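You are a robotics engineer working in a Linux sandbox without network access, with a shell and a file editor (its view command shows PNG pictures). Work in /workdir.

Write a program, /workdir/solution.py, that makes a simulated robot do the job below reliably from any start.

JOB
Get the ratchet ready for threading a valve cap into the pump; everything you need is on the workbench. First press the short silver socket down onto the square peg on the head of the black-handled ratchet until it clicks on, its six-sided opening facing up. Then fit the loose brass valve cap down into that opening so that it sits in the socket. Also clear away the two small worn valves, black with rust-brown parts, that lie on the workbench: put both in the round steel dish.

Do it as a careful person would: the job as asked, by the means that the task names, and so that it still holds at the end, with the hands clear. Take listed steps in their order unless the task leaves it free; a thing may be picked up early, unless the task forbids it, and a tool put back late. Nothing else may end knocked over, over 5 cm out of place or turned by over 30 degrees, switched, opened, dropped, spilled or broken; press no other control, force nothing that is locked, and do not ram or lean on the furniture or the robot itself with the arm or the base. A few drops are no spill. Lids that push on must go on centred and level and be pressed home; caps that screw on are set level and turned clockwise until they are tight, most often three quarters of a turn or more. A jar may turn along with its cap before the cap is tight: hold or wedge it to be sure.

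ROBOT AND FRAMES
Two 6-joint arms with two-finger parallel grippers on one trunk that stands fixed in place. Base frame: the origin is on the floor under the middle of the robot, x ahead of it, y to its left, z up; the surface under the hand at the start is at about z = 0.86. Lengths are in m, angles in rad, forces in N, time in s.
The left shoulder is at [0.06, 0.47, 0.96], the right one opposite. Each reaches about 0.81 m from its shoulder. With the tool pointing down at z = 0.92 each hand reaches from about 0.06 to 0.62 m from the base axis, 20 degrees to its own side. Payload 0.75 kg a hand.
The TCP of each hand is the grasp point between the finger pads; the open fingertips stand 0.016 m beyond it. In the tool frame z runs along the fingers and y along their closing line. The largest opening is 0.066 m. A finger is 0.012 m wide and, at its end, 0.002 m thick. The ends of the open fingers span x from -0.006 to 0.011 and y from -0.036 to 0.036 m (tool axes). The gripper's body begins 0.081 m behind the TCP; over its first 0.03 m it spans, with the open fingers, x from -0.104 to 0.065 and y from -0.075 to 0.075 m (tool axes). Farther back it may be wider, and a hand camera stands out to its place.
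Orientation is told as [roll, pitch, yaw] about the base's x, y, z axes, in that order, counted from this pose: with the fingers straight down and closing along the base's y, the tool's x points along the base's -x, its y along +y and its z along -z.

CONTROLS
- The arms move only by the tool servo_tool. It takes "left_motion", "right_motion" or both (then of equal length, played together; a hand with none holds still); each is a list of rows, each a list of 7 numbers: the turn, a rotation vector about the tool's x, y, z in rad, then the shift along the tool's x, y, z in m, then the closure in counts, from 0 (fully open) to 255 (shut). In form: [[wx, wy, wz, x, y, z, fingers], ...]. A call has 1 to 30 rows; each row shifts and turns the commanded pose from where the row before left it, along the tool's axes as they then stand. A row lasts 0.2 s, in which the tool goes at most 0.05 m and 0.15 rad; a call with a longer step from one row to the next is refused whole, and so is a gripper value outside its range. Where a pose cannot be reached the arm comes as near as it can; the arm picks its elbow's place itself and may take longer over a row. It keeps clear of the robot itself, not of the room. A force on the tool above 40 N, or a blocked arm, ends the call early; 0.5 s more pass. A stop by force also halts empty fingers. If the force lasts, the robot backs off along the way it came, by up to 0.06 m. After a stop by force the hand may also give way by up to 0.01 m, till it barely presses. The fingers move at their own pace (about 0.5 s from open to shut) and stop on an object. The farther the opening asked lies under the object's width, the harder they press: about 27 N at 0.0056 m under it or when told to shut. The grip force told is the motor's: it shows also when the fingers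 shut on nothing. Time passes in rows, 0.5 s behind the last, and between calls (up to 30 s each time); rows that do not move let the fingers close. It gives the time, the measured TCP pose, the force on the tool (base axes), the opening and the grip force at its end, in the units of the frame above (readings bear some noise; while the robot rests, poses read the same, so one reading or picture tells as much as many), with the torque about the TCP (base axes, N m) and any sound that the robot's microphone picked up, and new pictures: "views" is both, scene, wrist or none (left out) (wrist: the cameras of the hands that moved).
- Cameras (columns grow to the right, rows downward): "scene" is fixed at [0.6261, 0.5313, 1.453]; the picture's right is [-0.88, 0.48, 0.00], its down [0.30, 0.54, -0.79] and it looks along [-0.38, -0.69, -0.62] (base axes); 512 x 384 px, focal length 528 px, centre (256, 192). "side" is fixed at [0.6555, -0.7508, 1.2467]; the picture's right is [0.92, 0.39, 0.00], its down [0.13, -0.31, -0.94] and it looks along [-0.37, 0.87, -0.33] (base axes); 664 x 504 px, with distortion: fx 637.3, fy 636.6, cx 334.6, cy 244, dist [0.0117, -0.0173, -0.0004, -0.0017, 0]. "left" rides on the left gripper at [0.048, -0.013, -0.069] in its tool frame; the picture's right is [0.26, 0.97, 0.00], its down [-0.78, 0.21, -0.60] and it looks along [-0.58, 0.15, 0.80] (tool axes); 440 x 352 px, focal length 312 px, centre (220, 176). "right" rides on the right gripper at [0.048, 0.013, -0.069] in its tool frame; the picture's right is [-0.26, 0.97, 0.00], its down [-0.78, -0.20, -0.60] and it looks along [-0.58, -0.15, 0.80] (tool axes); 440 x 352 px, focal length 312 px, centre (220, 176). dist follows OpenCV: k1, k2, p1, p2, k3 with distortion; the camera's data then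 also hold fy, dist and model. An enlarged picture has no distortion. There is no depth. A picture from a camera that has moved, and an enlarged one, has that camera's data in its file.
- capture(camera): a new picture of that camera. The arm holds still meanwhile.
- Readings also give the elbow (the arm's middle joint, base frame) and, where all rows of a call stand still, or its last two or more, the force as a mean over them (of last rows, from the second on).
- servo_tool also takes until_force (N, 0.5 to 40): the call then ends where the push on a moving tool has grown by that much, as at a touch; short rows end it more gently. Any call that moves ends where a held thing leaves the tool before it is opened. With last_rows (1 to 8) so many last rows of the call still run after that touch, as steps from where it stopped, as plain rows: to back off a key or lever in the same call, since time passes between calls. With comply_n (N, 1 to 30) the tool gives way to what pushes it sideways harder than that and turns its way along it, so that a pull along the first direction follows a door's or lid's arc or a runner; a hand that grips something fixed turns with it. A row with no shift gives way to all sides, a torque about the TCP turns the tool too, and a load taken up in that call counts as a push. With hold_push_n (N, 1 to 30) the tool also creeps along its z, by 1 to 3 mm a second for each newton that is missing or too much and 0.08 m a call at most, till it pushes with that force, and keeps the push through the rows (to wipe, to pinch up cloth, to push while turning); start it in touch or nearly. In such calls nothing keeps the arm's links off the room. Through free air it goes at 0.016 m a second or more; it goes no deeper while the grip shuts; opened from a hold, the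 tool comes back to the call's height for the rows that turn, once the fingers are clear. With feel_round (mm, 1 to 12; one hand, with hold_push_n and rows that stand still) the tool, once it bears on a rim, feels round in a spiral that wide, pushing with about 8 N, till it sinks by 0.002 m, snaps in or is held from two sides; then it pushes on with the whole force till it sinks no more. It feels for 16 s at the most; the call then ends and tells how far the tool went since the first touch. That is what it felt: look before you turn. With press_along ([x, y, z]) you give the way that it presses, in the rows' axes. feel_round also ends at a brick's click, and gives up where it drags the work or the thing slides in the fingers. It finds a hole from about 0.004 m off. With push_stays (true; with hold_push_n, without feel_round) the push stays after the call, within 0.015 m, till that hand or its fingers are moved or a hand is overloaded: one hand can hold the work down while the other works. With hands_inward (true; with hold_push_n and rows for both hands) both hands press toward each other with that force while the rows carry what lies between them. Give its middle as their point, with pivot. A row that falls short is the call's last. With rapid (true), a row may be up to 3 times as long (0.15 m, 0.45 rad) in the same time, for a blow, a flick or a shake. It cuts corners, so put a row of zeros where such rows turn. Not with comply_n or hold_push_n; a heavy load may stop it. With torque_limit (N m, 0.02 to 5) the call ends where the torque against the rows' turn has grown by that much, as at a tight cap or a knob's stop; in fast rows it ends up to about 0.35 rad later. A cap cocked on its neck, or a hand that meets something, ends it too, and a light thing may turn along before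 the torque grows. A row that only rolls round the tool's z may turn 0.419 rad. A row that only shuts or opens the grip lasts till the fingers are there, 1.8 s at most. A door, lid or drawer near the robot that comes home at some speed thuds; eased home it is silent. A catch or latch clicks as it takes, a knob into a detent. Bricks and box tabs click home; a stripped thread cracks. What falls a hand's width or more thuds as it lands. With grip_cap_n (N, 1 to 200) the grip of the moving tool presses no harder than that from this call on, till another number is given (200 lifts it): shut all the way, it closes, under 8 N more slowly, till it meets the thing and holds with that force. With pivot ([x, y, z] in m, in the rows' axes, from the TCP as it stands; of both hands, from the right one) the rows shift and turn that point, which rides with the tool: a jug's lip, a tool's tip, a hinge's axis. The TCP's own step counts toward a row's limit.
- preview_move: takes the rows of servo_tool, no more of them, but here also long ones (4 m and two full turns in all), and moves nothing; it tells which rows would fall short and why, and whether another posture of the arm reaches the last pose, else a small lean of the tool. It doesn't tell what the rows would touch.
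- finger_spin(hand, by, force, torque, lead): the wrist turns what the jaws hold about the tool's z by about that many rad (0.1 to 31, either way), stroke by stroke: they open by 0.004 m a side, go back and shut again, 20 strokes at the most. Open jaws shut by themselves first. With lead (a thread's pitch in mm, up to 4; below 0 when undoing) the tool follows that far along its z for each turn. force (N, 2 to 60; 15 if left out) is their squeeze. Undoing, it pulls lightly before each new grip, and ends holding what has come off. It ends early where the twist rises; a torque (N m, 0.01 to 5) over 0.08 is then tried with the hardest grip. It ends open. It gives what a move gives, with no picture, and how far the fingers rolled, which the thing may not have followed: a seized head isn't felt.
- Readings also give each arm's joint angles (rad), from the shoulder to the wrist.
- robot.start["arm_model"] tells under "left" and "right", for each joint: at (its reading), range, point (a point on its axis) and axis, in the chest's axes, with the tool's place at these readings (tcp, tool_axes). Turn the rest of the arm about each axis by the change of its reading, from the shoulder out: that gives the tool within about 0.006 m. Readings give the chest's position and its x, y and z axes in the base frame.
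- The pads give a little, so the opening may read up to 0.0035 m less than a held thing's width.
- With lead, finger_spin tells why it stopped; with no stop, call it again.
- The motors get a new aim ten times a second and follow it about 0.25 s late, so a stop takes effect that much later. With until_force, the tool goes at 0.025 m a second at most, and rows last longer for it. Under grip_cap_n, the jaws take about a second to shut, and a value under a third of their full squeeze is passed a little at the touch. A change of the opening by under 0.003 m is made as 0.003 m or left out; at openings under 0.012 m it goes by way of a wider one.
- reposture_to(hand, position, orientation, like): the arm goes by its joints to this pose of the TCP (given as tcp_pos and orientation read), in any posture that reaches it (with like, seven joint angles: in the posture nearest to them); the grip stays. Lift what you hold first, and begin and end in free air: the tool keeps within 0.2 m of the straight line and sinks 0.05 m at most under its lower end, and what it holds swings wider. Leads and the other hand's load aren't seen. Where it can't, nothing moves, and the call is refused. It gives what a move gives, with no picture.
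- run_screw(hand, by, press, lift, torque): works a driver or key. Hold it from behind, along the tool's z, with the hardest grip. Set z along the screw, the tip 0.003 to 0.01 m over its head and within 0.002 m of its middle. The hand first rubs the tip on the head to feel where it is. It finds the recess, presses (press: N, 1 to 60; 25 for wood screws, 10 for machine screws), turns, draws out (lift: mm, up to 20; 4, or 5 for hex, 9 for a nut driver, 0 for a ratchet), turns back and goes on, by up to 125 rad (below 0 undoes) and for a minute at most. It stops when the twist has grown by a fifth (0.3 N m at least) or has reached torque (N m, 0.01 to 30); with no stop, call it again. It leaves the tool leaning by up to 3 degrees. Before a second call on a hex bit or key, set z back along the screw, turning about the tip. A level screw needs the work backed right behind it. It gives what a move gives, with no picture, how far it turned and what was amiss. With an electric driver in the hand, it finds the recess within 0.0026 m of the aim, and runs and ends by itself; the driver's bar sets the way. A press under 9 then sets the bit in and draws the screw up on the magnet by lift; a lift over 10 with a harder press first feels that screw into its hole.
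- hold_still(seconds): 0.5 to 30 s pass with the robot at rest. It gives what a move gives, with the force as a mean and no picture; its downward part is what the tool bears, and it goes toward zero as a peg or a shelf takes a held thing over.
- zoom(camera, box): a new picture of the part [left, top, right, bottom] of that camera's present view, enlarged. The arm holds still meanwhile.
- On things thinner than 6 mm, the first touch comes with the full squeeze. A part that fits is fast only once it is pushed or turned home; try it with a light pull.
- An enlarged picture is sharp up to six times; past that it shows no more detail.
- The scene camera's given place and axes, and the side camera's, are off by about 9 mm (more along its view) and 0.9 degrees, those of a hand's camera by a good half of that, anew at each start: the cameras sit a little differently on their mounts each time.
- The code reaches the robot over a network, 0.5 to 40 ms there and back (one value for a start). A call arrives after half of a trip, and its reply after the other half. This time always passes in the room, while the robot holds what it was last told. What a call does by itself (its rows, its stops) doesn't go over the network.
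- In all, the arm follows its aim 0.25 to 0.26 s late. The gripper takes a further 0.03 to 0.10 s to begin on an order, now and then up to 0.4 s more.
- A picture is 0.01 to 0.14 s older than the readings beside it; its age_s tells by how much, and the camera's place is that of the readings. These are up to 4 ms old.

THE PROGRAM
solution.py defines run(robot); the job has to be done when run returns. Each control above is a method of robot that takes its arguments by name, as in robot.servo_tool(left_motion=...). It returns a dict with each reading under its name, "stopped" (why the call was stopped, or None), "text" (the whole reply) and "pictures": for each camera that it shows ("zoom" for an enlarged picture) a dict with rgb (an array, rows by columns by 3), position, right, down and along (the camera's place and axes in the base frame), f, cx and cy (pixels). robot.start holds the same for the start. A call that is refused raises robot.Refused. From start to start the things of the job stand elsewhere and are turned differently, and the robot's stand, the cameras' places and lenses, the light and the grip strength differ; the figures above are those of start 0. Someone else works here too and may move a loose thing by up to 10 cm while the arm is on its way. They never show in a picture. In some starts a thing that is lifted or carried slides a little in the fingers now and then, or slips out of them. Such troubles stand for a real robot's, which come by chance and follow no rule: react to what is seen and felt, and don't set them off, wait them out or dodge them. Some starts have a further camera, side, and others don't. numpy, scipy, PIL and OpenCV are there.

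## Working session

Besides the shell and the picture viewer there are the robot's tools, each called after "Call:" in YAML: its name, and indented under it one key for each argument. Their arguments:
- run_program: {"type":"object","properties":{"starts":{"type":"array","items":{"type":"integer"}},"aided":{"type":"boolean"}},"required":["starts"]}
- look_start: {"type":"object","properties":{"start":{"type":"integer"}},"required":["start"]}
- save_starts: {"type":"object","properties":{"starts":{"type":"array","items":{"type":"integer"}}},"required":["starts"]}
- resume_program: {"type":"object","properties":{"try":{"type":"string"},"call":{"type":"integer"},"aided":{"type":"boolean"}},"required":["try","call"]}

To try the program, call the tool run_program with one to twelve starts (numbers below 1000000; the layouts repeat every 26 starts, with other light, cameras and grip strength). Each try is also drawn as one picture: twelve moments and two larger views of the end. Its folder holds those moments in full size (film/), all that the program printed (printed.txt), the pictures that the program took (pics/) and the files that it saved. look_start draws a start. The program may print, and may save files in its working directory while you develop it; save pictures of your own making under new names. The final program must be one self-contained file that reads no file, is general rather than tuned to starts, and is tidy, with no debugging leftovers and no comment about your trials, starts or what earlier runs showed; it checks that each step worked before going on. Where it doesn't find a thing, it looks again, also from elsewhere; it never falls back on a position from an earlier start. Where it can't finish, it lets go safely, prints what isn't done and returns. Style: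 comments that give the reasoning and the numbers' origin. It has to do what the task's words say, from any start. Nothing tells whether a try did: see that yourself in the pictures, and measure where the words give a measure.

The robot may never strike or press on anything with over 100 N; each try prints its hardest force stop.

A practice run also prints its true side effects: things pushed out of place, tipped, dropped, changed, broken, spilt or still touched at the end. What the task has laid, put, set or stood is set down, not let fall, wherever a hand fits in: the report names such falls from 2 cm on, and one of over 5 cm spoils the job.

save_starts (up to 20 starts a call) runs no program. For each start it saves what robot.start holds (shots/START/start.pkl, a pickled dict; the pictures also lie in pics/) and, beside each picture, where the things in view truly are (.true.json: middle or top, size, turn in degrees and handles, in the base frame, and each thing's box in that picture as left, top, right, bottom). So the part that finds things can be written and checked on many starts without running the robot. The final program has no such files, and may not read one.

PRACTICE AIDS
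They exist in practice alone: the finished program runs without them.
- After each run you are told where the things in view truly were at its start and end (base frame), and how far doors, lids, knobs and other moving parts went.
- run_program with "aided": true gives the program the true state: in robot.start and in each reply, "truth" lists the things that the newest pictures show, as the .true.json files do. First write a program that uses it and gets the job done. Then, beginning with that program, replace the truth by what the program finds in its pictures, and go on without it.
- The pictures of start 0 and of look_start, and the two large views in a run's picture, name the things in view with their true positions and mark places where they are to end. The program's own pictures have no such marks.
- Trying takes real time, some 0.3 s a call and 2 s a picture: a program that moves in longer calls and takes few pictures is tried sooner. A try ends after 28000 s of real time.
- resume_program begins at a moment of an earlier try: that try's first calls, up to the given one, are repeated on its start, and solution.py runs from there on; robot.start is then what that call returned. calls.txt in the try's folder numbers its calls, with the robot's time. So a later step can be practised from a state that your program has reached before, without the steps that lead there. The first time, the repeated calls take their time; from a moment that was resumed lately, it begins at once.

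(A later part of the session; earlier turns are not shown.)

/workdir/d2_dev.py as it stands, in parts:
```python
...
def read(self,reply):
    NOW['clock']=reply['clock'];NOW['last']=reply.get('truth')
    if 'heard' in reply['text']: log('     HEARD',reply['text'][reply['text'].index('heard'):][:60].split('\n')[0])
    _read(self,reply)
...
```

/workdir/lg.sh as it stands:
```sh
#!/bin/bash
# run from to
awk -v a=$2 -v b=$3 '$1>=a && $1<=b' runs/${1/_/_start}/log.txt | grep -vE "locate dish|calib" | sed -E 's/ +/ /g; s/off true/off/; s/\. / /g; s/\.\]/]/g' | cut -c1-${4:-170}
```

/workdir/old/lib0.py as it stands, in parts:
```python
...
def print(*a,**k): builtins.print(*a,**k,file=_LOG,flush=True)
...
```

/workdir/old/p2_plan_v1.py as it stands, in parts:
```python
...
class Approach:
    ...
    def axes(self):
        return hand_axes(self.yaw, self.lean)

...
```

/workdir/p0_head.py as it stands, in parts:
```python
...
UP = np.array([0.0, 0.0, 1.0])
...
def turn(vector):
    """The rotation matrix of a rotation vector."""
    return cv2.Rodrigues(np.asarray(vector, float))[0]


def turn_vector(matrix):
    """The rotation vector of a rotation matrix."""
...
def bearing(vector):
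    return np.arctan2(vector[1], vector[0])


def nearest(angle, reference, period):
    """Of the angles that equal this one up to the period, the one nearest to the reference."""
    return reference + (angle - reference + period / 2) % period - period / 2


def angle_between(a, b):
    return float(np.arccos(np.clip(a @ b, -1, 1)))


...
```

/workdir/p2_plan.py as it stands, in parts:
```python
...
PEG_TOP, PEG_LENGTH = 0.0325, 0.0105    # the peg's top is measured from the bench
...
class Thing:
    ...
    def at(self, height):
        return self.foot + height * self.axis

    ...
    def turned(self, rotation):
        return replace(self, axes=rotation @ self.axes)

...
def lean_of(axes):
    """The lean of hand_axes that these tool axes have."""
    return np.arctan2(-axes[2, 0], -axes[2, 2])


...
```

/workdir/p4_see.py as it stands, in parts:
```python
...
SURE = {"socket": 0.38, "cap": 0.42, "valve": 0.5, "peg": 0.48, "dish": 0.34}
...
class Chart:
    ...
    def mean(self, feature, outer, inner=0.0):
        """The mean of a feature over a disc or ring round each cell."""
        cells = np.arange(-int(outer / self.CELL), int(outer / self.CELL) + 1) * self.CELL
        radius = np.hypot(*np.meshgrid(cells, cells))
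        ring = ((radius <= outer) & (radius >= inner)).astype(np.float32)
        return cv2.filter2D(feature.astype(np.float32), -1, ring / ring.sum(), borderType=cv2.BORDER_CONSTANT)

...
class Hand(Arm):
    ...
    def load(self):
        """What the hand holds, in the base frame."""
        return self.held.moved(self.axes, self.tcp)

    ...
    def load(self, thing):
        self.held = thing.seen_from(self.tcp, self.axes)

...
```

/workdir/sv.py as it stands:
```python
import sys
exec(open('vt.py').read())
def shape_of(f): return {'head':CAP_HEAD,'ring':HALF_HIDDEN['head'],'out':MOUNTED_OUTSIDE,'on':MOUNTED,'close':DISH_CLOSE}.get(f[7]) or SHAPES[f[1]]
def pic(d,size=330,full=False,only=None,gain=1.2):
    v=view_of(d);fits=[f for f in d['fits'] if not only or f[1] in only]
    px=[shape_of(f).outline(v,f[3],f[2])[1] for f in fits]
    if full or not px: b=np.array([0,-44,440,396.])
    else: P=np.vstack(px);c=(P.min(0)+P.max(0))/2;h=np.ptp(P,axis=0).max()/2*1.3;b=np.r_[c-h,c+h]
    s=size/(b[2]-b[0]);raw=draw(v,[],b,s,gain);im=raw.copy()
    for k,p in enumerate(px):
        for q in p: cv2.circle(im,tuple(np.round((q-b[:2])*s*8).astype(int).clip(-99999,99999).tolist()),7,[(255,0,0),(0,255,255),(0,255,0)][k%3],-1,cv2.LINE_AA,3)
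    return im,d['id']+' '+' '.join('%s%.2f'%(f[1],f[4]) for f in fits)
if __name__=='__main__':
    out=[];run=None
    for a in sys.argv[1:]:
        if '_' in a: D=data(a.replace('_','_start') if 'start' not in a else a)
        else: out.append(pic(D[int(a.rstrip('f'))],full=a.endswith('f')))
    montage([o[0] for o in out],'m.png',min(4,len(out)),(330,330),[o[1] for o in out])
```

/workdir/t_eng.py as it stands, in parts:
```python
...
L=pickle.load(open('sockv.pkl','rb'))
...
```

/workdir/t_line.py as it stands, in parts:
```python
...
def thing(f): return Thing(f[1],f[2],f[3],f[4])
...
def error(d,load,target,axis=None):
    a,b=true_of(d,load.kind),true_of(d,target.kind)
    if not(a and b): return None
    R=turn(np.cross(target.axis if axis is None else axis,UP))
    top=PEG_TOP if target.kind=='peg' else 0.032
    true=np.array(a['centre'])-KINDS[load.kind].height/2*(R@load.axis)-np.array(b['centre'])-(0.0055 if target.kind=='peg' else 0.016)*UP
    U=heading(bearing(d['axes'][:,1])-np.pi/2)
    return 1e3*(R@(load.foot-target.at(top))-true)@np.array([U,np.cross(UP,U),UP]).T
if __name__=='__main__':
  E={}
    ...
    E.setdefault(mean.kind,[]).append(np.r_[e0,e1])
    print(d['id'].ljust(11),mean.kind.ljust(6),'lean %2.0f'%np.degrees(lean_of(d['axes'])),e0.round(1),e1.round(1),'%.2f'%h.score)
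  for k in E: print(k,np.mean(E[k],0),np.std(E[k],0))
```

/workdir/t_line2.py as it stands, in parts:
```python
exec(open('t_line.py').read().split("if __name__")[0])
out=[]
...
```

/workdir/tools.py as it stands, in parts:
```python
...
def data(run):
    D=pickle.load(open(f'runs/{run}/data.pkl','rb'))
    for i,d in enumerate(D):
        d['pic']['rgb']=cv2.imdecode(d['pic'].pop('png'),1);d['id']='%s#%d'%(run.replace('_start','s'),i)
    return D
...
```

```bash
cd /workdir && ./lg.sh 033_12 52 400 150 | grep -vE "survey|inspect|notice|locate socket|votes" ; echo; sed -n 50,56p runs/033_start12/calls.txt | cut -c1-200
```

```text
 52 fetch socket(459,51,6 t3 y15 s0.59) direct [left yaw -90 lean 22 cost 0.7] detour [left yaw -45 lean 30 cost 4.5]
 63 opening 0.0281
 65 #12 load socket(455,56,17 t3 y26 s0.66) d [-0.3 0.5 0.5] | off [-0 -6 5] tilt 1
 65 thread 0 [left yaw -79 lean 19 cost 0.1]
 68 SETBACK stopped in row 1 (left hand): the held thing left the tool; the commanded pose is now the measured one
 98 #19 locate peg(316,2,-4 t1 y6 s0.72) d [-7.6 22.8 -4.1] | off [ 5 10 -4] tilt None
 104 #20 identify socket(466,64,15 t69 y139 s0.61) d [ -5.9 -18.8 15.4] | off [ 3 -8 6] tilt 66
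 104 fetch socket(466,64,15 t69 y139 s0.61) direct None detour [left yaw -98 lean 30 cost 5.2]
 119 opening 0.0315
 122 #23 load socket(464,69,26 t69 y142 s0.73) d [ 0.3 -0.1 0.4] | off [ 1 -5 5] tilt 66
 122 aside [left yaw -90 lean -39 cost 5.2] socket(450,280,0 t0 y121 s0.73)
 129 #24 load socket(450,279,18 t2 y121 s0.71) d [-0.5 1.8 -0.6] | off [-3 -5 -6] tilt 4
 143 #25 identify socket(459,281,7 t1 y11 s0.49) d [-14.8 6.4 7.1] | off [ 6 -4 7] tilt 0
 143 fetch socket(459,281,7 t1 y11 s0.49) direct [left yaw -30 lean 15 cost 0.2] detour [left yaw -30 lean 15 cost 14.0]
 155 opening 0.0315
 157 #28 load socket(454,280,16 t3 y2 s0.62) d [ 0 -0.3 0.2] | off [ 2 -4 4] tilt 0
 157 thread 0 [left yaw -26 lean 13 cost 0.4]
 159 SETBACK stopped in row 1 (left hand): the held thing left the tool; the commanded pose is now the measured one
 190 #35 locate peg(315,2,-4 t1 y8 s0.75) d [-2.2 27.8 -3.7] | off [ 5 10 -4] tilt None
 197 #36 identify socket(467,278,14 t88 y110 s0.74) d [-15.3 -2.2 13.7] | off [-1 -4 0] tilt 90
 197 fetch socket(467,278,14 t88 y110 s0.74) direct None detour [left yaw 24 lean 22 cost 14.9]
 212 opening 0.0315
 214 #39 load socket(468,279,26 t88 y110 s0.62) d [-0.2 0.5 0.2] | off [ 1 -3 2] tilt 90
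 214 aside [left yaw -30 lean 22 cost 10.3] socket(416,288,14 t87 y55 s0.62)
 217 SETBACK stopped in row 3 (left hand): the held thing left the tool; the commanded pose is now the measured one
 251 #46 locate peg(315,2,-4 t2 y5 s0.73) d [-9.3 28.3 -4.2] | off [ 4 10 -4] tilt None
 260 #47 identify socket(464,295,15 t92 y153 s0.53) d [ -7.6 -18.8 14.8] | off [ 2 -9 0] tilt 92
 260 fetch socket(464,295,15 t92 y153 s0.53) direct None detour [left yaw 58 lean 15 cost 15.9]
 277 opening 0.0315
 279 #50 load socket(462,303,26 t90 y148 s0.57) d [ 1.3 -0.9 0.3] | off [ 1 -2 0] tilt 92
 279 aside [left yaw -30 lean 15 cost 10.0] socket(436,328,15 t90 y60 s0.57)
 286 #51 load socket(436,329,33 t90 y60 s0.55) d [ 0.5 0.7 -1.3] | off [ 3 -3 2] tilt 95
 310 SETBACK no loose socket is to be seen
 343 #61 locate peg(314,0,-2 t2 y12 s0.76) d [-5.3 25.4 -2 ] | off [ 3 8 -2] tilt None
 351 #62 identify socket(426,330,7 t65 y22 s0.65) d [-10.7 12.6 6.5] | off [-1 -4 -2] tilt 66
 351 fetch socket(426,330,7 t65 y22 s0.65) direct None detour [left yaw -30 lean -10 cost 9.5]
 366 opening 0.0315
 369 #65 load socket(429,328,17 t65 y21 s0.64) d [ 0.6 -1 -2.9] | off [ 2 -6 -3] tilt 67
 369 aside [left yaw 0 lean 48 cost 3.3] socket(468,279,2 t7 y27 s0.64)
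 377 #66 load socket(468,283,19 t5 y33 s0.63) d [ 0.6 1.6 -0.2] | off [-6 -5 0] tilt 6
 390 #67 identify socket(479,280,6 t2 y31 s0.52) d [-11.3 -2.5 5.8] | off [ 1 -5 6] tilt 0

50 68.2 s servo_tool
51 70.8 s servo_tool
52 71.9 s servo_tool
53 72.9 s hold_still
54 72.9 s capture
55 76.4 s servo_tool
56 77.5 s hold_still
```

```bash
cd /workdir && ./lg.sh 033_6 28 445 150 | grep -vE "survey|inspect|notice|votes"
```

```text
 32 #6 locate peg(313,-4,-6 t2 y2 s0.72) d [13.5 -8.2 -5.9] | off [ 3 4 -6] tilt None
 36 #7 identify socket(366,149,-0 t0 y21 s0.53) d [-0.9 4.3 -0.2] | off [-6 -1 -0] tilt 0
 45 #8 locate socket(375,163,1 t3 y24 s0.62) d [ 9.7 13.8 1.5] | off [ 2 13 1] tilt 0
 45 fetch socket(375,163,1 t3 y24 s0.62) direct [left yaw -15 lean 15 cost 1.3] detour [left yaw -15 lean 5 cost 4.9]
 55 #9 locate socket(379,157,-2 t3 y21 s0.35) d [ 4.2 -6 -3 ] | off [ 7 7 -2] tilt 0
 55 SETBACK the socket is not where it was
 86 #16 locate peg(314,-4,-6 t1 y1 s0.73) d [16.6 -5.1 -5.7] | off [ 4 3 -6] tilt None
 92 #17 identify socket(376,159,5 t2 y31 s0.43) d [-0.4 -5.4 5.4] | off [4 9 5] tilt 0
 92 fetch socket(376,159,5 t2 y31 s0.43) direct [left yaw 0 lean 15 cost 0.8] detour [left yaw -15 lean 5 cost 4.6]
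 98 #18 locate socket(377,159,1 t3 y28 s0.40) d [ 1.4 -0.1 -4.5] | off [5 9 1] tilt 0
 103 #19 locate socket(379,158,1 t3 y23 s0.43) d [ 1.6 -1.2 0.1] | off [7 8 1] tilt 0
 106 opening 0.0314
 108 #20 load socket(362,158,23 t65 y6 s0.50) d [-14.5 -0.2 9.6] | off [6 7 1] tilt 1
 108 SETBACK the socket has turned too far in the fingers
 114 aside [left yaw -30 lean 15 cost 10.1] socket(398,247,11 t65 y-24 s0.50)
 120 #21 load socket(396,242,31 t63 y-81 s0.49) d [ 0.8 -4.1 -1.7] | off [ 5 3 -1] tilt 1
 164 #28 locate peg(313,-3,-5 t1 y4 s0.73) d [11.3 -7.4 -5 ] | off [ 3 4 -5] tilt None
 167 #29 identify socket(404,239,-3 t1 y30 s0.46) d [ 3.3 1 -2.6] | off [-0 3 -3] tilt 0
 167 fetch socket(404,239,-3 t1 y30 s0.46) direct [left yaw -30 lean 15 cost 0.4] detour [left yaw -30 lean 15 cost 4.0]
 173 #30 locate socket(406,241,-0 t2 y29 s0.40) d [2.9 1.5 2.2] | off [ 3 4 -0] tilt 0
 178 #31 locate socket(408,240,-0 t3 y33 s0.56) d [ 1.8 -0.5 -0 ] | off [ 5 4 -0] tilt 0
 182 opening 0.0281
 185 #32 load socket(406,241,10 t3 y33 s0.61) d [-0.1 -0.5 -0.1] | off [ 4 4 -0] tilt 1
 185 thread 0 [left yaw -29 lean 17 cost 0.3]
 188 SETBACK stopped in row 7 (left hand): the held thing left the tool; the commanded pose is now the measured one
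 222 #39 locate peg(281,242,8 t1 y-18 s0.14) d [ 22.5 -13.2 7.7] | off [-29 250 8] tilt None
 222 #39 locate socket(304,218,22 t1 y-0 s0.30) d [ 45.7 -36.9 0 ] | off [-88 38 24] tilt 90
 227 #40 locate peg(302,238,-7 t0 y47 s0.06) d [ 43.4 -17 -7 ] | off [ -8 246 -7] tilt None
 227 #40 locate socket(298,235,28 t0 y1 s0.27) d [ 39.8 -20.1 6 ] | off [-94 55 30] tilt 90
 238 #41 locate peg(285,206,7 t0 y-4 s0.02) d [ 26.5 -48.4 6.8] | off [-25 214 7] tilt None
 238 #41 locate socket(249,293,15 t1 y-1 s0.21) d [-9.6 38.3 -7 ] | off [-144 113 17] tilt 90
 244 #42 locate peg(294,231,-6 t0 y-24 s0.11) d [ 35.7 -23.4 -5.8] | off [-16 239 -6] tilt None
 244 #42 locate socket(296,226,29 t0 y-0 s0.33) d [ 37.7 -28.7 6.7] | off [-96 46 31] tilt 90
 244 SETBACK the head of the ratchet cannot be made out
 274 #49 locate peg(313,-4,-6 t1 y2 s0.74) d [13.9 -6.6 -6.3] | off [ 3 3 -6] tilt None
 281 #50 identify socket(377,201,15 t90 y35 s0.70) d [-9 14 15.4] | off [-8 6 1] tilt 90
 281 fetch socket(377,201,15 t90 y35 s0.70) direct None detour [left yaw -63 lean -34 cost 15.3]
 288 #51 locate socket(387,197,15 t93 y87 s0.50) d [ 9.6 -3.3 -0.3] | off [2 3 0] tilt 90
 290 #52 locate socket(388,196,24 t104 y110 s0.61) d [ 1.1 -1.6 8.7] | off [3 2 6] tilt 90
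 296 #53 locate socket(389,196,17 t95 y108 s0.59) d [ 1.2 -0.2 -7.1] | off [4 1 2] tilt 90
 298 opening 0.0312
 301 #54 load socket(389,194,31 t95 y119 s0.66) d [-1 -0.4 1.1] | off [4 2 2] tilt 90
 301 aside [left yaw -60 lean 48 cost 6.6] socket(428,223,3 t13 y-60 s0.66)
 309 #55 load socket(430,223,24 t8 y-62 s0.55) d [ 0.3 1.6 -0.3] | off [ 6 -9 6] tilt 8
 329 #56 identify socket(419,234,4 t2 y1 s0.52) d [4 5 3.6] | off [-7 5 4] tilt 0
 336 #57 locate socket(428,234,-3 t1 y1 s0.42) d [ 8.7 -0.2 -6.3] | off [ 1 4 -3] tilt 0
 336 fetch socket(428,234,-3 t1 y1 s0.42) direct [left yaw -30 lean 15 cost 0.2] detour [left yaw -30 lean 15 cost 14.0]
 341 #58 locate socket(429,233,-1 t2 y1 s0.42) d [ 0.8 -0.5 2 ] | off [ 2 4 -1] tilt 0
 346 #59 locate socket(431,232,-0 t3 y1 s0.50) d [ 1.8 -0.9 0.3] | off [ 4 3 -0] tilt 0
 349 opening 0.0316
 352 #60 load socket(416,236,20 t64 y-9 s0.52) d [-13.3 4.9 9.1] | off [ 3 4 -0] tilt 1
 352 SETBACK the socket has turned too far in the fingers
 358 aside [left yaw -30 lean 15 cost 10.0] socket(397,246,11 t64 y-9 s0.52)
 362 #61 load socket(397,245,29 t64 y-7 s0.49) d [ 0.1 -0.2 0.3] | off [ 4 3 -0] tilt 0
 406 #68 locate peg(312,-4,-6 t1 y-0 s0.72) d [ 4.3 -14 -5.8] | off [ 2 4 -6] tilt None
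 412 #69 identify socket(409,248,5 t1 y1 s0.49) d [ 0.3 -8.5 5.1] | off [2 9 5] tilt 0
 419 #70 locate socket(405,241,-3 t2 y1 s0.50) d [-3.5 -6.5 -8.4] | off [-1 2 -3] tilt 0
 419 fetch socket(405,241,-3 t2 y1 s0.50) direct [left yaw -30 lean 15 cost 0.3] detour [left yaw -30 lean 15 cost 4.1]
 424 #71 locate socket(409,243,-1 t2 y1 s0.43) d [4.2 1.6 2.7] | off [ 3 4 -1] tilt 0
 428 #72 locate socket(411,242,-1 t3 y0 s0.52) d [ 1.6 -0.8 0 ] | off [ 4 2 -1] tilt 0
 431 opening 0.0316
 433 #73 load socket(409,243,11 t3 y0 s0.56) d [-0 0.2 0.2] | off [ 5 4 -1] tilt 1
 433 thread 0 [left yaw -91 lean 16 cost 0.3]
 439 #74 load socket(252,28,49 t19 y-62 s0.72) d [-0.3 -0.7 -0.3] | off [ 5 2 -1] tilt 21
 439 #74 locate peg(315,-6,-4 t2 y4 s0.76) d [ 2.9 -2.2 2.2] | off [ 4 1 -4] tilt None
 442 #75 load socket(275,10,42 t20 y-59 s0.75) d [ 0.1 -0.2 0.2] | off [ 6 4 -1] tilt 21
 442 #75 locate peg(316,-2,-1 t4 y5 s0.75) d [1.2 3.7 2.5] | off [ 5 4 -1] tilt None
```

```bash
cd /workdir && python3 sv.py 033_6 9 18 20 60 033_9 7 12 15 16 033_10 16 033_13 28 033_16 18 87
```

```text
(no output)
```

View /workdir/m.png

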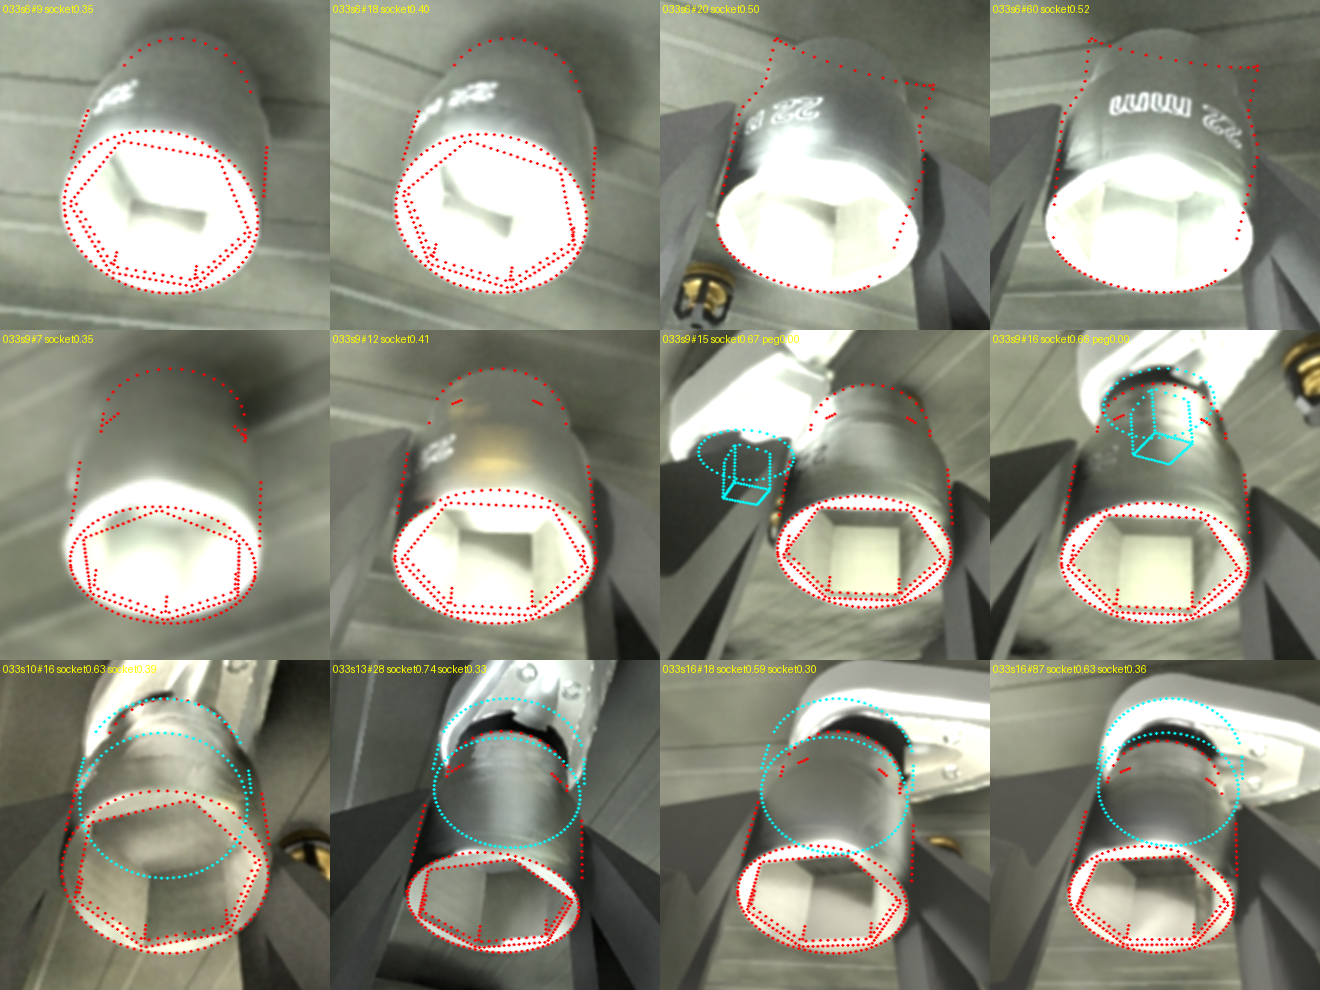

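```bash
cd /workdir && cat > t_line3.py <<'EOF'
exec(open('t_line.py').read().split("if __name__")[0])
def cases(pat):
    for r in sorted(sum([glob.glob('runs/'+p+'_*') for p in pat],[])):
        D=data(r[5:])
        for k,d in enumerate(D):
            tags=[f[0] for f in d['fits']]
            if k>3 and tags in(['load'],['load','trim']) and all([f[0] for f in D[k-j]['fits']]==['load','locate'] and D[k-j]['fits'][1][1] in('peg','socket') for j in (1,2,3)):
                yield D[k-3:k+1]
def corrected(T,L,yaw=True):
    axis=sum(t.axis for t in T);axis/=np.linalg.norm(axis)
    R=turn(np.cross(axis,UP))
    top=PEG_TOP if T[0].kind=='peg' else 0.032
    m=[R@(t.at(top)-l.foot) for t,l in zip(T,L)]
    dy=nearest(bearing(L[1].foot-L[0].foot)-bearing(m[0]-m[1]),0,2*np.pi) if yaw else 0
    P=np.mean([l.foot+turn(dy*UP)@v for l,v in zip(L,m)],0)
    t=T[0].turned(turn(turn_vector(T[1].axes@T[0].axes.T)/2))
    return replace(t,foot=P-top*t.axis),np.degrees(dy),np.degrees(angle_between(axis,UP))
if __name__=='__main__':
  E={}
  for S in cases(sys.argv[1:]):
    d=S[3];load=thing(d['fits'][0]);T=[thing(s['fits'][1]) for s in S[1:3]];L=[thing(s['fits'][0]) for s in S[1:3]]
    if load.score<0.5 or min(t.score for t in T)<SURE[T[0].kind]: continue
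    l,r=T;mean=replace(l,foot=(l.foot+r.foot)/2).turned(turn(turn_vector(r.axes@l.axes.T)/2))
    c,dy,tl=corrected(T,L);c2=corrected(T,L,False)[0]
    e=[error(d,load,t,mean.axis) for t in (mean,c2,c)]
    if e[0] is None: continue
    E.setdefault(mean.kind,[]).append(np.r_[e[0],e[1],e[2]])
    print(d['id'].ljust(11),mean.kind.ljust(6),'lean %2.0f'%np.degrees(lean_of(d['axes'])),*[x.round(1) for x in e],'yaw %.1f tilt %.1f'%(dy,tl))
  for k in E: print(k,'\n',np.mean(E[k],0),'\n',np.sqrt(np.mean(np.square(E[k]),0)))
EOF
python3 t_line3.py 033; python3 t_line3.py 031 032 | tail -6
```

```text
033s10#15   peg    lean 23 [ 0.9  0.7 -1.3] [ 1.2  0.8 -0.8] [ 1.2  0.7 -0.8] yaw 0.3 tilt 1.5
033s10#25   socket lean 15 [ 0.2 -0.9 -0.6] [ 0.7 -0.9 -0.2] [ 0.7 -0.7 -0.2] yaw -0.9 tilt 2.0
033s12#77   peg    lean 34 [1.1 1.4 0. ] [1.5 0.7 0.7] [1.6 1.5 0.7] yaw -2.4 tilt 3.2
033s12#82   peg    lean 24 [ 0.1 -0.6 -0.9] [ 0.9 -0.8  0.2] [ 0.9 -0.7  0.2] yaw -0.3 tilt 3.7
033s12#87   peg    lean 28 [ 0.1 -0.8 -0.3] [ 0.5 -1.2  0.5] [ 0.5 -1.4  0.5] yaw 0.3 tilt 2.9
033s12#92   peg    lean 29 [ 2.6 -1.5  0.2] [ 3.1 -2.4  1.2] [ 3.1 -1.1  1.3] yaw -3.3 tilt 5.0
033s12#102  socket lean 15 [-0.2 -0.  -0.3] [0.1 0.2 0.2] [0.1 0.7 0.2] yaw -2.5 tilt 2.9
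033s13#27   peg    lean 30 [1.1 1.1 0. ] [0.9 1.7 0.2] [ 1.7 -0.1  0.3] yaw 5.4 tilt 3.8
033s13#53   socket lean 23 [-0.5 -0.5  0.6] [0.  0.  0.8] [-0.1 -0.4  0.8] yaw 2.3 tilt 3.6
033s13#58   socket lean 20 [-0.5 -0.1 -0.1] [-0.8  0.8 -0.5] [-0.9  0.4 -0.5] yaw 2.1 tilt 3.9
033s13#63   socket lean 20 [ 0.1 -0.   0.4] [-0.3  0.8  0.1] [-0.3  0.3  0.1] yaw 2.7 tilt 4.0
033s13#80   socket lean 17 [ 1.7 -0.2 -1.3] [ 2.2 -0.5 -0.7] [ 2.2 -1.  -0.7] yaw 2.1 tilt 3.1
033s16#97   socket lean  9 [ 0.7 -0.1  0.6] [0.4 1.  0.1] [0.  0.6 0.1] yaw 5.3 tilt 5.2
033s6#77    peg    lean 28 [ 1.4  1.8 -0.1] [ 0.9  2.  -0.9] [ 1.2  1.3 -0.9] yaw 2.4 tilt 3.2
033s6#92    socket lean 27 [0.6 0.2 0.4] [ 0.2  0.9 -0. ] [0.2 0.3 0. ] yaw 2.8 tilt 3.1
033s9#21    peg    lean 25 [ 0.4 -0.2  0.2] [ 0.8 -0.4  0.8] [ 0.7 -0.3  0.8] yaw -0.5 tilt 3.0
033s9#26    peg    lean 28 [-1.1  0.2  1.6] [-1.2 -0.2  1.2] [-1.2 -0.5  1.2] yaw 0.8 tilt 3.2
033s9#31    peg    lean 31 [-2.3 -0.5  2.8] [-2.1 -0.9  3.2] [-2.  -1.3  3.2] yaw 1.0 tilt 3.0
033s9#49    peg    lean 34 [ 0.9 -0.4  3.6] [ 1.  -0.6  3.7] [ 1.1 -1.   3.7] yaw 1.2 tilt 2.3
033s9#54    peg    lean 40 [-0.2  1.2  0.9] [-0.1  0.9  1.4] [0.  2.5 1.5] yaw -3.7 tilt 2.8
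033s9#59    peg    lean 39 [-0.  -1.1  0.3] [ 0.4 -1.4  1.1] [ 0.3 -1.1  1.1] yaw -0.8 tilt 3.4
peg 
 [ 0.38  0.09  0.54  0.6  -0.14  0.96  0.69 -0.12  0.99] 
 [1.23 1.02 1.44 1.35 1.25 1.6  1.43 1.2  1.6 ]
socket 
 [ 0.27 -0.2  -0.06  0.32  0.29 -0.05  0.25  0.04 -0.04] 
 [0.73 0.39 0.62 0.88 0.71 0.43 0.9  0.59 0.44]
peg 
 [ 1.24  0.35  0.02  1.3   0.38 -0.    1.31  0.44 -0.  ] 
 [1.5  0.98 0.57 1.6  1.05 0.58 1.61 1.03 0.58]
socket 
 [ 0.11  0.33 -0.02  0.09  0.31 -0.05  0.1   0.32 -0.05] 
 [0.48 0.98 0.63 0.58 0.95 0.64 0.56 0.9  0.64]
```

```bash
cd /workdir && ls && wc -l p*.py d2_dev.py && cat p0_head.py p1_arm.py
```

```text
__pycache__
a.txt
b.txt
c.txt
d0_log.py
d1_aided.py
d2_dev.py
dev.sh
ed.py
lay.py
lg.sh
m.png
m2.png
m_cap.png
m_cap_h.png
m_hand0.png
m_scene0.png
m_scene1.png
m_socket.png
m_socket_h.png
m_valve.png
mk.sh
mounts.pkl
old
p0_head.py
p1_arm.py
p2_plan.py
p3_fit.py
p4_see.py
p5_bench.py
p6_job.py
pegv.pkl
pics
rs.py
runs
sh.py
shots
sockfits.pkl
sockv.pkl
solution.py
sp.py
start0
sv.py
t_a.py
t_cov.py
t_d.py
t_dish.py
t_dish2.py
t_dish3.py
t_e.py
t_eng.py
t_f0.py
t_f1.py
t_h.py
t_head.py
t_head2.py
t_id.py
t_lie.py
t_lie2.py
t_line.py
t_line2.py
t_line3.py
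t_load.py
t_load2.py
t_p.py
t_p2.py
t_pg.py
t_plan.py
t_prof.py
t_r.py
t_rest.py
t_rim.py
t_s.py
t_sv.py
t_sv2.py
t_tone.py
t_tone2.py
t_tone3.py
t_tune.py
t_v.py
t_v2.py
t_v3.py
t_v4.py
tools.py
vt.py
   63 p0_head.py
  220 p1_arm.py
  218 p2_plan.py
  214 p3_fit.py
  393 p4_see.py
  161 p5_bench.py
  353 p6_job.py
   54 d2_dev.py
 1676 total
"""Press the socket onto the ratchet, seat the valve cap in it, put the two worn valves in the dish.

Lengths are in m and angles in rad; places are in the base frame unless a name says otherwise.
"""
from dataclasses import dataclass, field, replace
from functools import cached_property, lru_cache, partial
from itertools import product

import cv2
import numpy as np

BENCH = 0.86                    # height of the bench top, from the job sheet
UP = np.array([0.0, 0.0, 1.0])
FINGERS_DOWN = np.diag([-1.0, 1.0, -1.0])   # the tool's axes at orientation [0, 0, 0]
FULL_OPENING = 0.066
FINGERTIP = 0.016               # the fingertips' place along the tool's z


class Setback(Exception):
    """A step did not come off; the job looks again and goes on from what it sees."""


def turn(vector):
    """The rotation matrix of a rotation vector."""
    return cv2.Rodrigues(np.asarray(vector, float))[0]


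def turn_vector(matrix):
    """The rotation vector of a rotation matrix."""
    sine = np.array([matrix[2, 1] - matrix[1, 2], matrix[0, 2] - matrix[2, 0], matrix[1, 0] - matrix[0, 1]]) / 2
    size, cosine = np.linalg.norm(sine), (np.trace(matrix) - 1) / 2
    if cosine < -0.99:          # near a half turn the sine no longer gives the axis
        return cv2.Rodrigues(matrix)[0].ravel()
    return sine * np.arctan2(size, cosine) / max(size, 1e-12)


def hand_axes(yaw, lean):
    """Tool axes with the camera looking toward yaw and the fingers leaning that way from the vertical."""
    return turn([0, 0, yaw]) @ turn([0, -lean, 0]) @ FINGERS_DOWN


def heading(yaw):
    return np.stack([np.cos(yaw), np.sin(yaw), np.zeros_like(yaw)], -1)


def bearing(vector):
    return np.arctan2(vector[1], vector[0])


def nearest(angle, reference, period):
    """Of the angles that equal this one up to the period, the one nearest to the reference."""
    return reference + (angle - reference + period / 2) % period - period / 2


def angle_between(a, b):
    return float(np.arccos(np.clip(a @ b, -1, 1)))


def span(a, b):
    """The distance between two places, seen from above."""
    return float(np.hypot(a[0] - b[0], a[1] - b[1]))


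# ---------------------------------------------------------------- arms

class Arm:
    """One arm, moved so that its soft joints end where they are wanted.

    Each joint stops short of its command, by an amount that depends on the way it last moved (friction) and on
    its load. The commands therefore carry an offset for each joint; the offsets are learned as the arm works.
    """

    JOINTS = [0, 1, 3, 4, 5, 6]                         # the third of the seven readings is a fixed joint
    SIDE = np.array([1, 1, 1, 1, -1, 1.0])              # the way each joint makes a fine approach
    RUN_UP = np.array([5, 10, 12, 8, 22, 8]) * 1e-3     # a little more than each joint's slack
    WRIST_TO_TCP = 0.2

    def __init__(self, robot, name):
        self.robot, self.name = robot, name
        self.mirror = -1 if name == "left" else 1       # the sense of the first and last joint
        model = robot.start["arm_model"][name]
        chest, axes = np.array(robot.start["chest position"]), np.array(robot.start["chest axes"])
        self.home = np.array(model["at"])[self.JOINTS]
        self.ranges = np.array(model["range"])[self.JOINTS]
        self.pivots = np.array(model["point"])[self.JOINTS] @ axes + chest
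        self.hinges = np.array(model["axis"])[self.JOINTS] @ axes
        self.hinges /= np.linalg.norm(self.hinges, axis=1)[:, None]
        self.home_tcp = np.array(model["tcp"]) @ axes + chest
        self.home_axes = turn(turn_vector((np.array(model["tool_axes"]) @ axes).T))
        self.shoulder = self.pivots[1]
        self.lag = np.array([3, 9, 8, 4, -7, 2]) * 1e-3  # command less reading after a move toward SIDE
        self.closure = 0.0
        self.clicked = False                            # set when the microphone hears something snap home
        self.read(robot.start)
        self.command = self.tcp, self.axes
        self.restart_path()

    def listen(self, reply):
        self.clicked |= "snap" in reply["text"]
        return reply

    def read(self, reply):
        self.listen(reply)
        self.force = np.array(reply[self.name + "_contact_force"])
        self.tcp = np.array(reply[self.name + "_tcp_pos"])
        roll, pitch, yaw = reply[self.name + "_orientation"]
        self.axes = turn([0, 0, yaw]) @ turn([0, pitch, 0]) @ turn([roll, 0, 0]) @ FINGERS_DOWN
        self.opening = reply[self.name + "_opening"]
        self.q = self.inverse(self.tcp, self.axes, np.array(reply[self.name + "_joint angles"])[self.JOINTS])

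    def forward(self, q):
        """The TCP, the tool's axes and the Jacobian at these joint angles."""
        rotation, shift, hinges, pivots = np.eye(3), np.zeros(3), [], []
        for hinge, pivot, angle in zip(self.hinges, self.pivots, q - self.home):
            hinges.append(rotation @ hinge)
            pivots.append(rotation @ pivot + shift)
            rotation = rotation @ turn(hinge * angle)
            shift = pivots[-1] - rotation @ pivot
        tcp, hinges = rotation @ self.home_tcp + shift, np.array(hinges)
        return tcp, rotation @ self.home_axes, np.vstack([np.cross(hinges, tcp - np.array(pivots)).T, hinges.T])

    def inverse(self, tcp, axes, q):
        """The joint angles for a pose, by damped Newton steps from q."""
        for _ in range(30):
            at, turned, jacobian = self.forward(q)
            error = np.r_[tcp - at, turn_vector(axes @ turned.T)]
            if np.abs(error).max() < 1e-6:
                break
            step = np.linalg.solve(jacobian.T @ jacobian + 1e-6 * np.eye(6), jacobian.T @ error)
            q = q + step * min(1, 0.3 / np.abs(step).max())
            q[2] = max(q[2], 0.3)       # the elbow is straight at 0.2; past that it would flip
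        return q

    def stretch(self, tcp, axes):
        """How far the wrist is from the shoulder at this pose; upper arm and forearm make 0.606 together."""
        return np.linalg.norm(tcp - self.WRIST_TO_TCP * axes[:, 2] - self.shoulder)

    def posture(self, tcp, axes):
        """The elbow-up joint angles for a pose, or None if it is near a joint's end or a straight wrist."""
        if not 0.22 < self.stretch(tcp, axes) < 0.6:
            return None
        out = bearing(tcp - self.WRIST_TO_TCP * axes[:, 2] - self.shoulder)
        roll = out - nearest(bearing(axes[:, 1]) - np.pi / 2, out, 2 * np.pi)
        q = self.inverse(tcp, axes, np.array([self.mirror * out, 0.3, 1.1, 0, 1.0, self.mirror * roll]))
        inside = np.all(q > self.ranges[:, 0] + 0.08) and np.all(q < self.ranges[:, 1] - 0.08)
        reached = np.linalg.norm(self.forward(q)[0] - tcp) < 1e-4
        return q if inside and reached and q[4] > 0.25 and abs(q[3]) < 1.6 else None

    def back_lag(self, q):
        """The offsets after a move against SIDE: friction reverses, and at the shoulder it grows with the reach."""
        tcp, axes, _ = self.forward(q)
        reach = span(tcp - self.WRIST_TO_TCP * axes[:, 2], self.shoulder)
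        return self.lag - self.SIDE * np.array([7, 8 + 70 * reach, 15, 7, 14, 7]) * 1e-3

    def restart_path(self):
        """Let the next path begin where the arm is, without whatever push it has on."""
        self.wanted = self.q
        ends = self.lag, self.back_lag(self.q)
        self.offset = np.clip(self.commanded_joints() - self.q, np.minimum(*ends), np.maximum(*ends))

    def commanded_joints(self):
        return self.inverse(*self.command, self.q)

    def play(self, aims):
        """Command these joint angles one after the other, as rows within the limits of a row and of a call."""
        rows, poses = [], []
        tcp, axes = self.command
        for aim in aims:
            to_tcp, to_axes, _ = self.forward(aim)
            shift, spin = to_tcp - tcp, turn_vector(axes.T @ to_axes)
            parts = 1 + int(max(np.linalg.norm(shift) / 0.048, np.linalg.norm(spin) / 0.145))
            for _ in range(parts):
                rows.append([*(spin / parts).tolist(), *(axes.T @ shift / parts).tolist(), self.closure])
                tcp, axes = tcp + shift / parts, axes @ turn(spin / parts)
                poses.append((tcp, axes))
        for first in range(0, len(rows), 30):
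            self.send(rows[first:first + 30])
            self.command = poses[first:first + 30][-1]

    def send(self, rows):
        try:
            reply = self.robot.servo_tool(**{self.name + "_motion": rows})
        except self.robot.Refused as refusal:
            raise Setback(f"a move was refused ({refusal})") from refusal
        self.read(reply)
        if reply["stopped"]:
            self.command = self.tcp, self.axes          # a stop makes the measured pose the commanded one
            self.restart_path()
            raise Setback(reply["stopped"])

    def aims_along(self, postures):
        """The commands that take the joints through these postures; a joint that reverses takes up its slack first."""
        aims = []
        for q in postures:
            way = (q - self.wanted) * self.SIDE
            offset = np.where(way > 0.0007, self.lag, np.where(way < -0.0007, self.back_lag(q), self.offset))
            if np.abs(offset - self.offset).max() > 0.004:
                aims.append(self.wanted + offset)
            self.wanted, self.offset = q, offset
            aims.append(q + offset)
        return aims

    def postures_along(self, poses):
        postures = [self.wanted]
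        for tcp, axes in poses:
            postures.append(self.inverse(tcp, axes, postures[-1]))
        return postures[1:]

    def follow(self, poses):
        """Go through these closely spaced poses, to a millimetre or two."""
        self.play(self.aims_along(self.postures_along(poses)))

    def shift(self, vector, step=0.02):
        """Go straight by this vector from where the tool is, at one step a row."""
        self.restart_path()
        parts = int(np.ceil(np.linalg.norm(vector) / step))
        self.follow([(self.tcp + np.array(vector) * (k + 1) / parts, self.axes) for k in range(parts)])

    def travel(self, tcp, axes, height, step=0.035):
        """Go up to the height, across, and down to the pose.

        The way across is straight; the tool turns on it as it would with all joints moving evenly, which keeps
        the wrist off its ends.
        """
        if self.tcp[2] < height - 0.004:
            self.shift((height - self.tcp[2]) * UP, min(step, 0.02))
        over = np.r_[tcp[:2], max(height, tcp[2])]
        goal = self.posture(tcp, axes)
        if goal is None:
            raise Setback("a pose is out of reach")
        self.restart_path()
        start, goal = self.q, self.inverse(over, axes, goal)
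        parts = 1 + int(max(np.linalg.norm(over - self.tcp) / step, np.abs(goal - start).max() / 0.12))
        postures = []
        for part in np.arange(1, parts + 1) / parts:
            q = start + part * (goal - start)
            postures.append(self.inverse(self.tcp + part * (over - self.tcp), self.forward(q)[1], q))
        self.play(self.aims_along(postures))
        if over[2] > tcp[2] + 0.002:
            self.shift(tcp - self.tcp)

    def place(self, tcp, axes, tolerance=0.001, tries=3):
        """Settle on a nearby pose: every joint comes up to it from its SIDE, where its lag is repeatable."""
        for _ in range(tries):
            q = self.inverse(tcp, axes, self.q)
            self.restart_path()
            back = self.aims_along([q - self.SIDE * self.RUN_UP])[-1]
            self.play([back, back, q + self.lag - self.SIDE * self.RUN_UP / 2, q + self.lag])
            self.lag += 0.7 * (self.commanded_joints() - self.q - self.lag)
            if np.linalg.norm((self.tcp - tcp) * [1, 1, 0.5]) < tolerance:
                break
        self.restart_path()

    def lower(self, tcp, axes, beyond):
        """Go straight down to the pose and up to so far beyond it, until what is underneath holds the tool back."""
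        self.restart_path()
        for height in np.arange(self.tcp[2] - tcp[2] - 0.004, -beyond - 0.004, -0.004):
            height = max(height, -beyond)
            self.follow([(tcp + (height + step) * UP, axes) for step in (0.002, 0)])
            if self.tcp[2] - tcp[2] > height + 0.003:
                break

    def press(self, most):
        """Push straight down, a few newtons more each time, until something snaps home or the force is reached.

        Each joint is commanded on by the torque that a downward force puts on it, so the push has no sideways part.
        """
        for _ in range(9):
            if self.clicked or self.force[2] > most:
                break
            self.play([self.commanded_joints() - 0.015 * self.forward(self.q)[2][2]])
            log('    press', mm(self.tcp), self.force, self.clicked)  #D

    def ease(self):
        """Take off whatever push the arm has on."""
        self.restart_path()
        self.follow([(self.tcp, self.axes)])

    def fingers(self, opening):
        self.closure = float(np.clip(255 * (1 - opening / FULL_OPENING), 0, 255))
        self.send([[0, 0, 0, 0, 0, 0, self.closure]])
```

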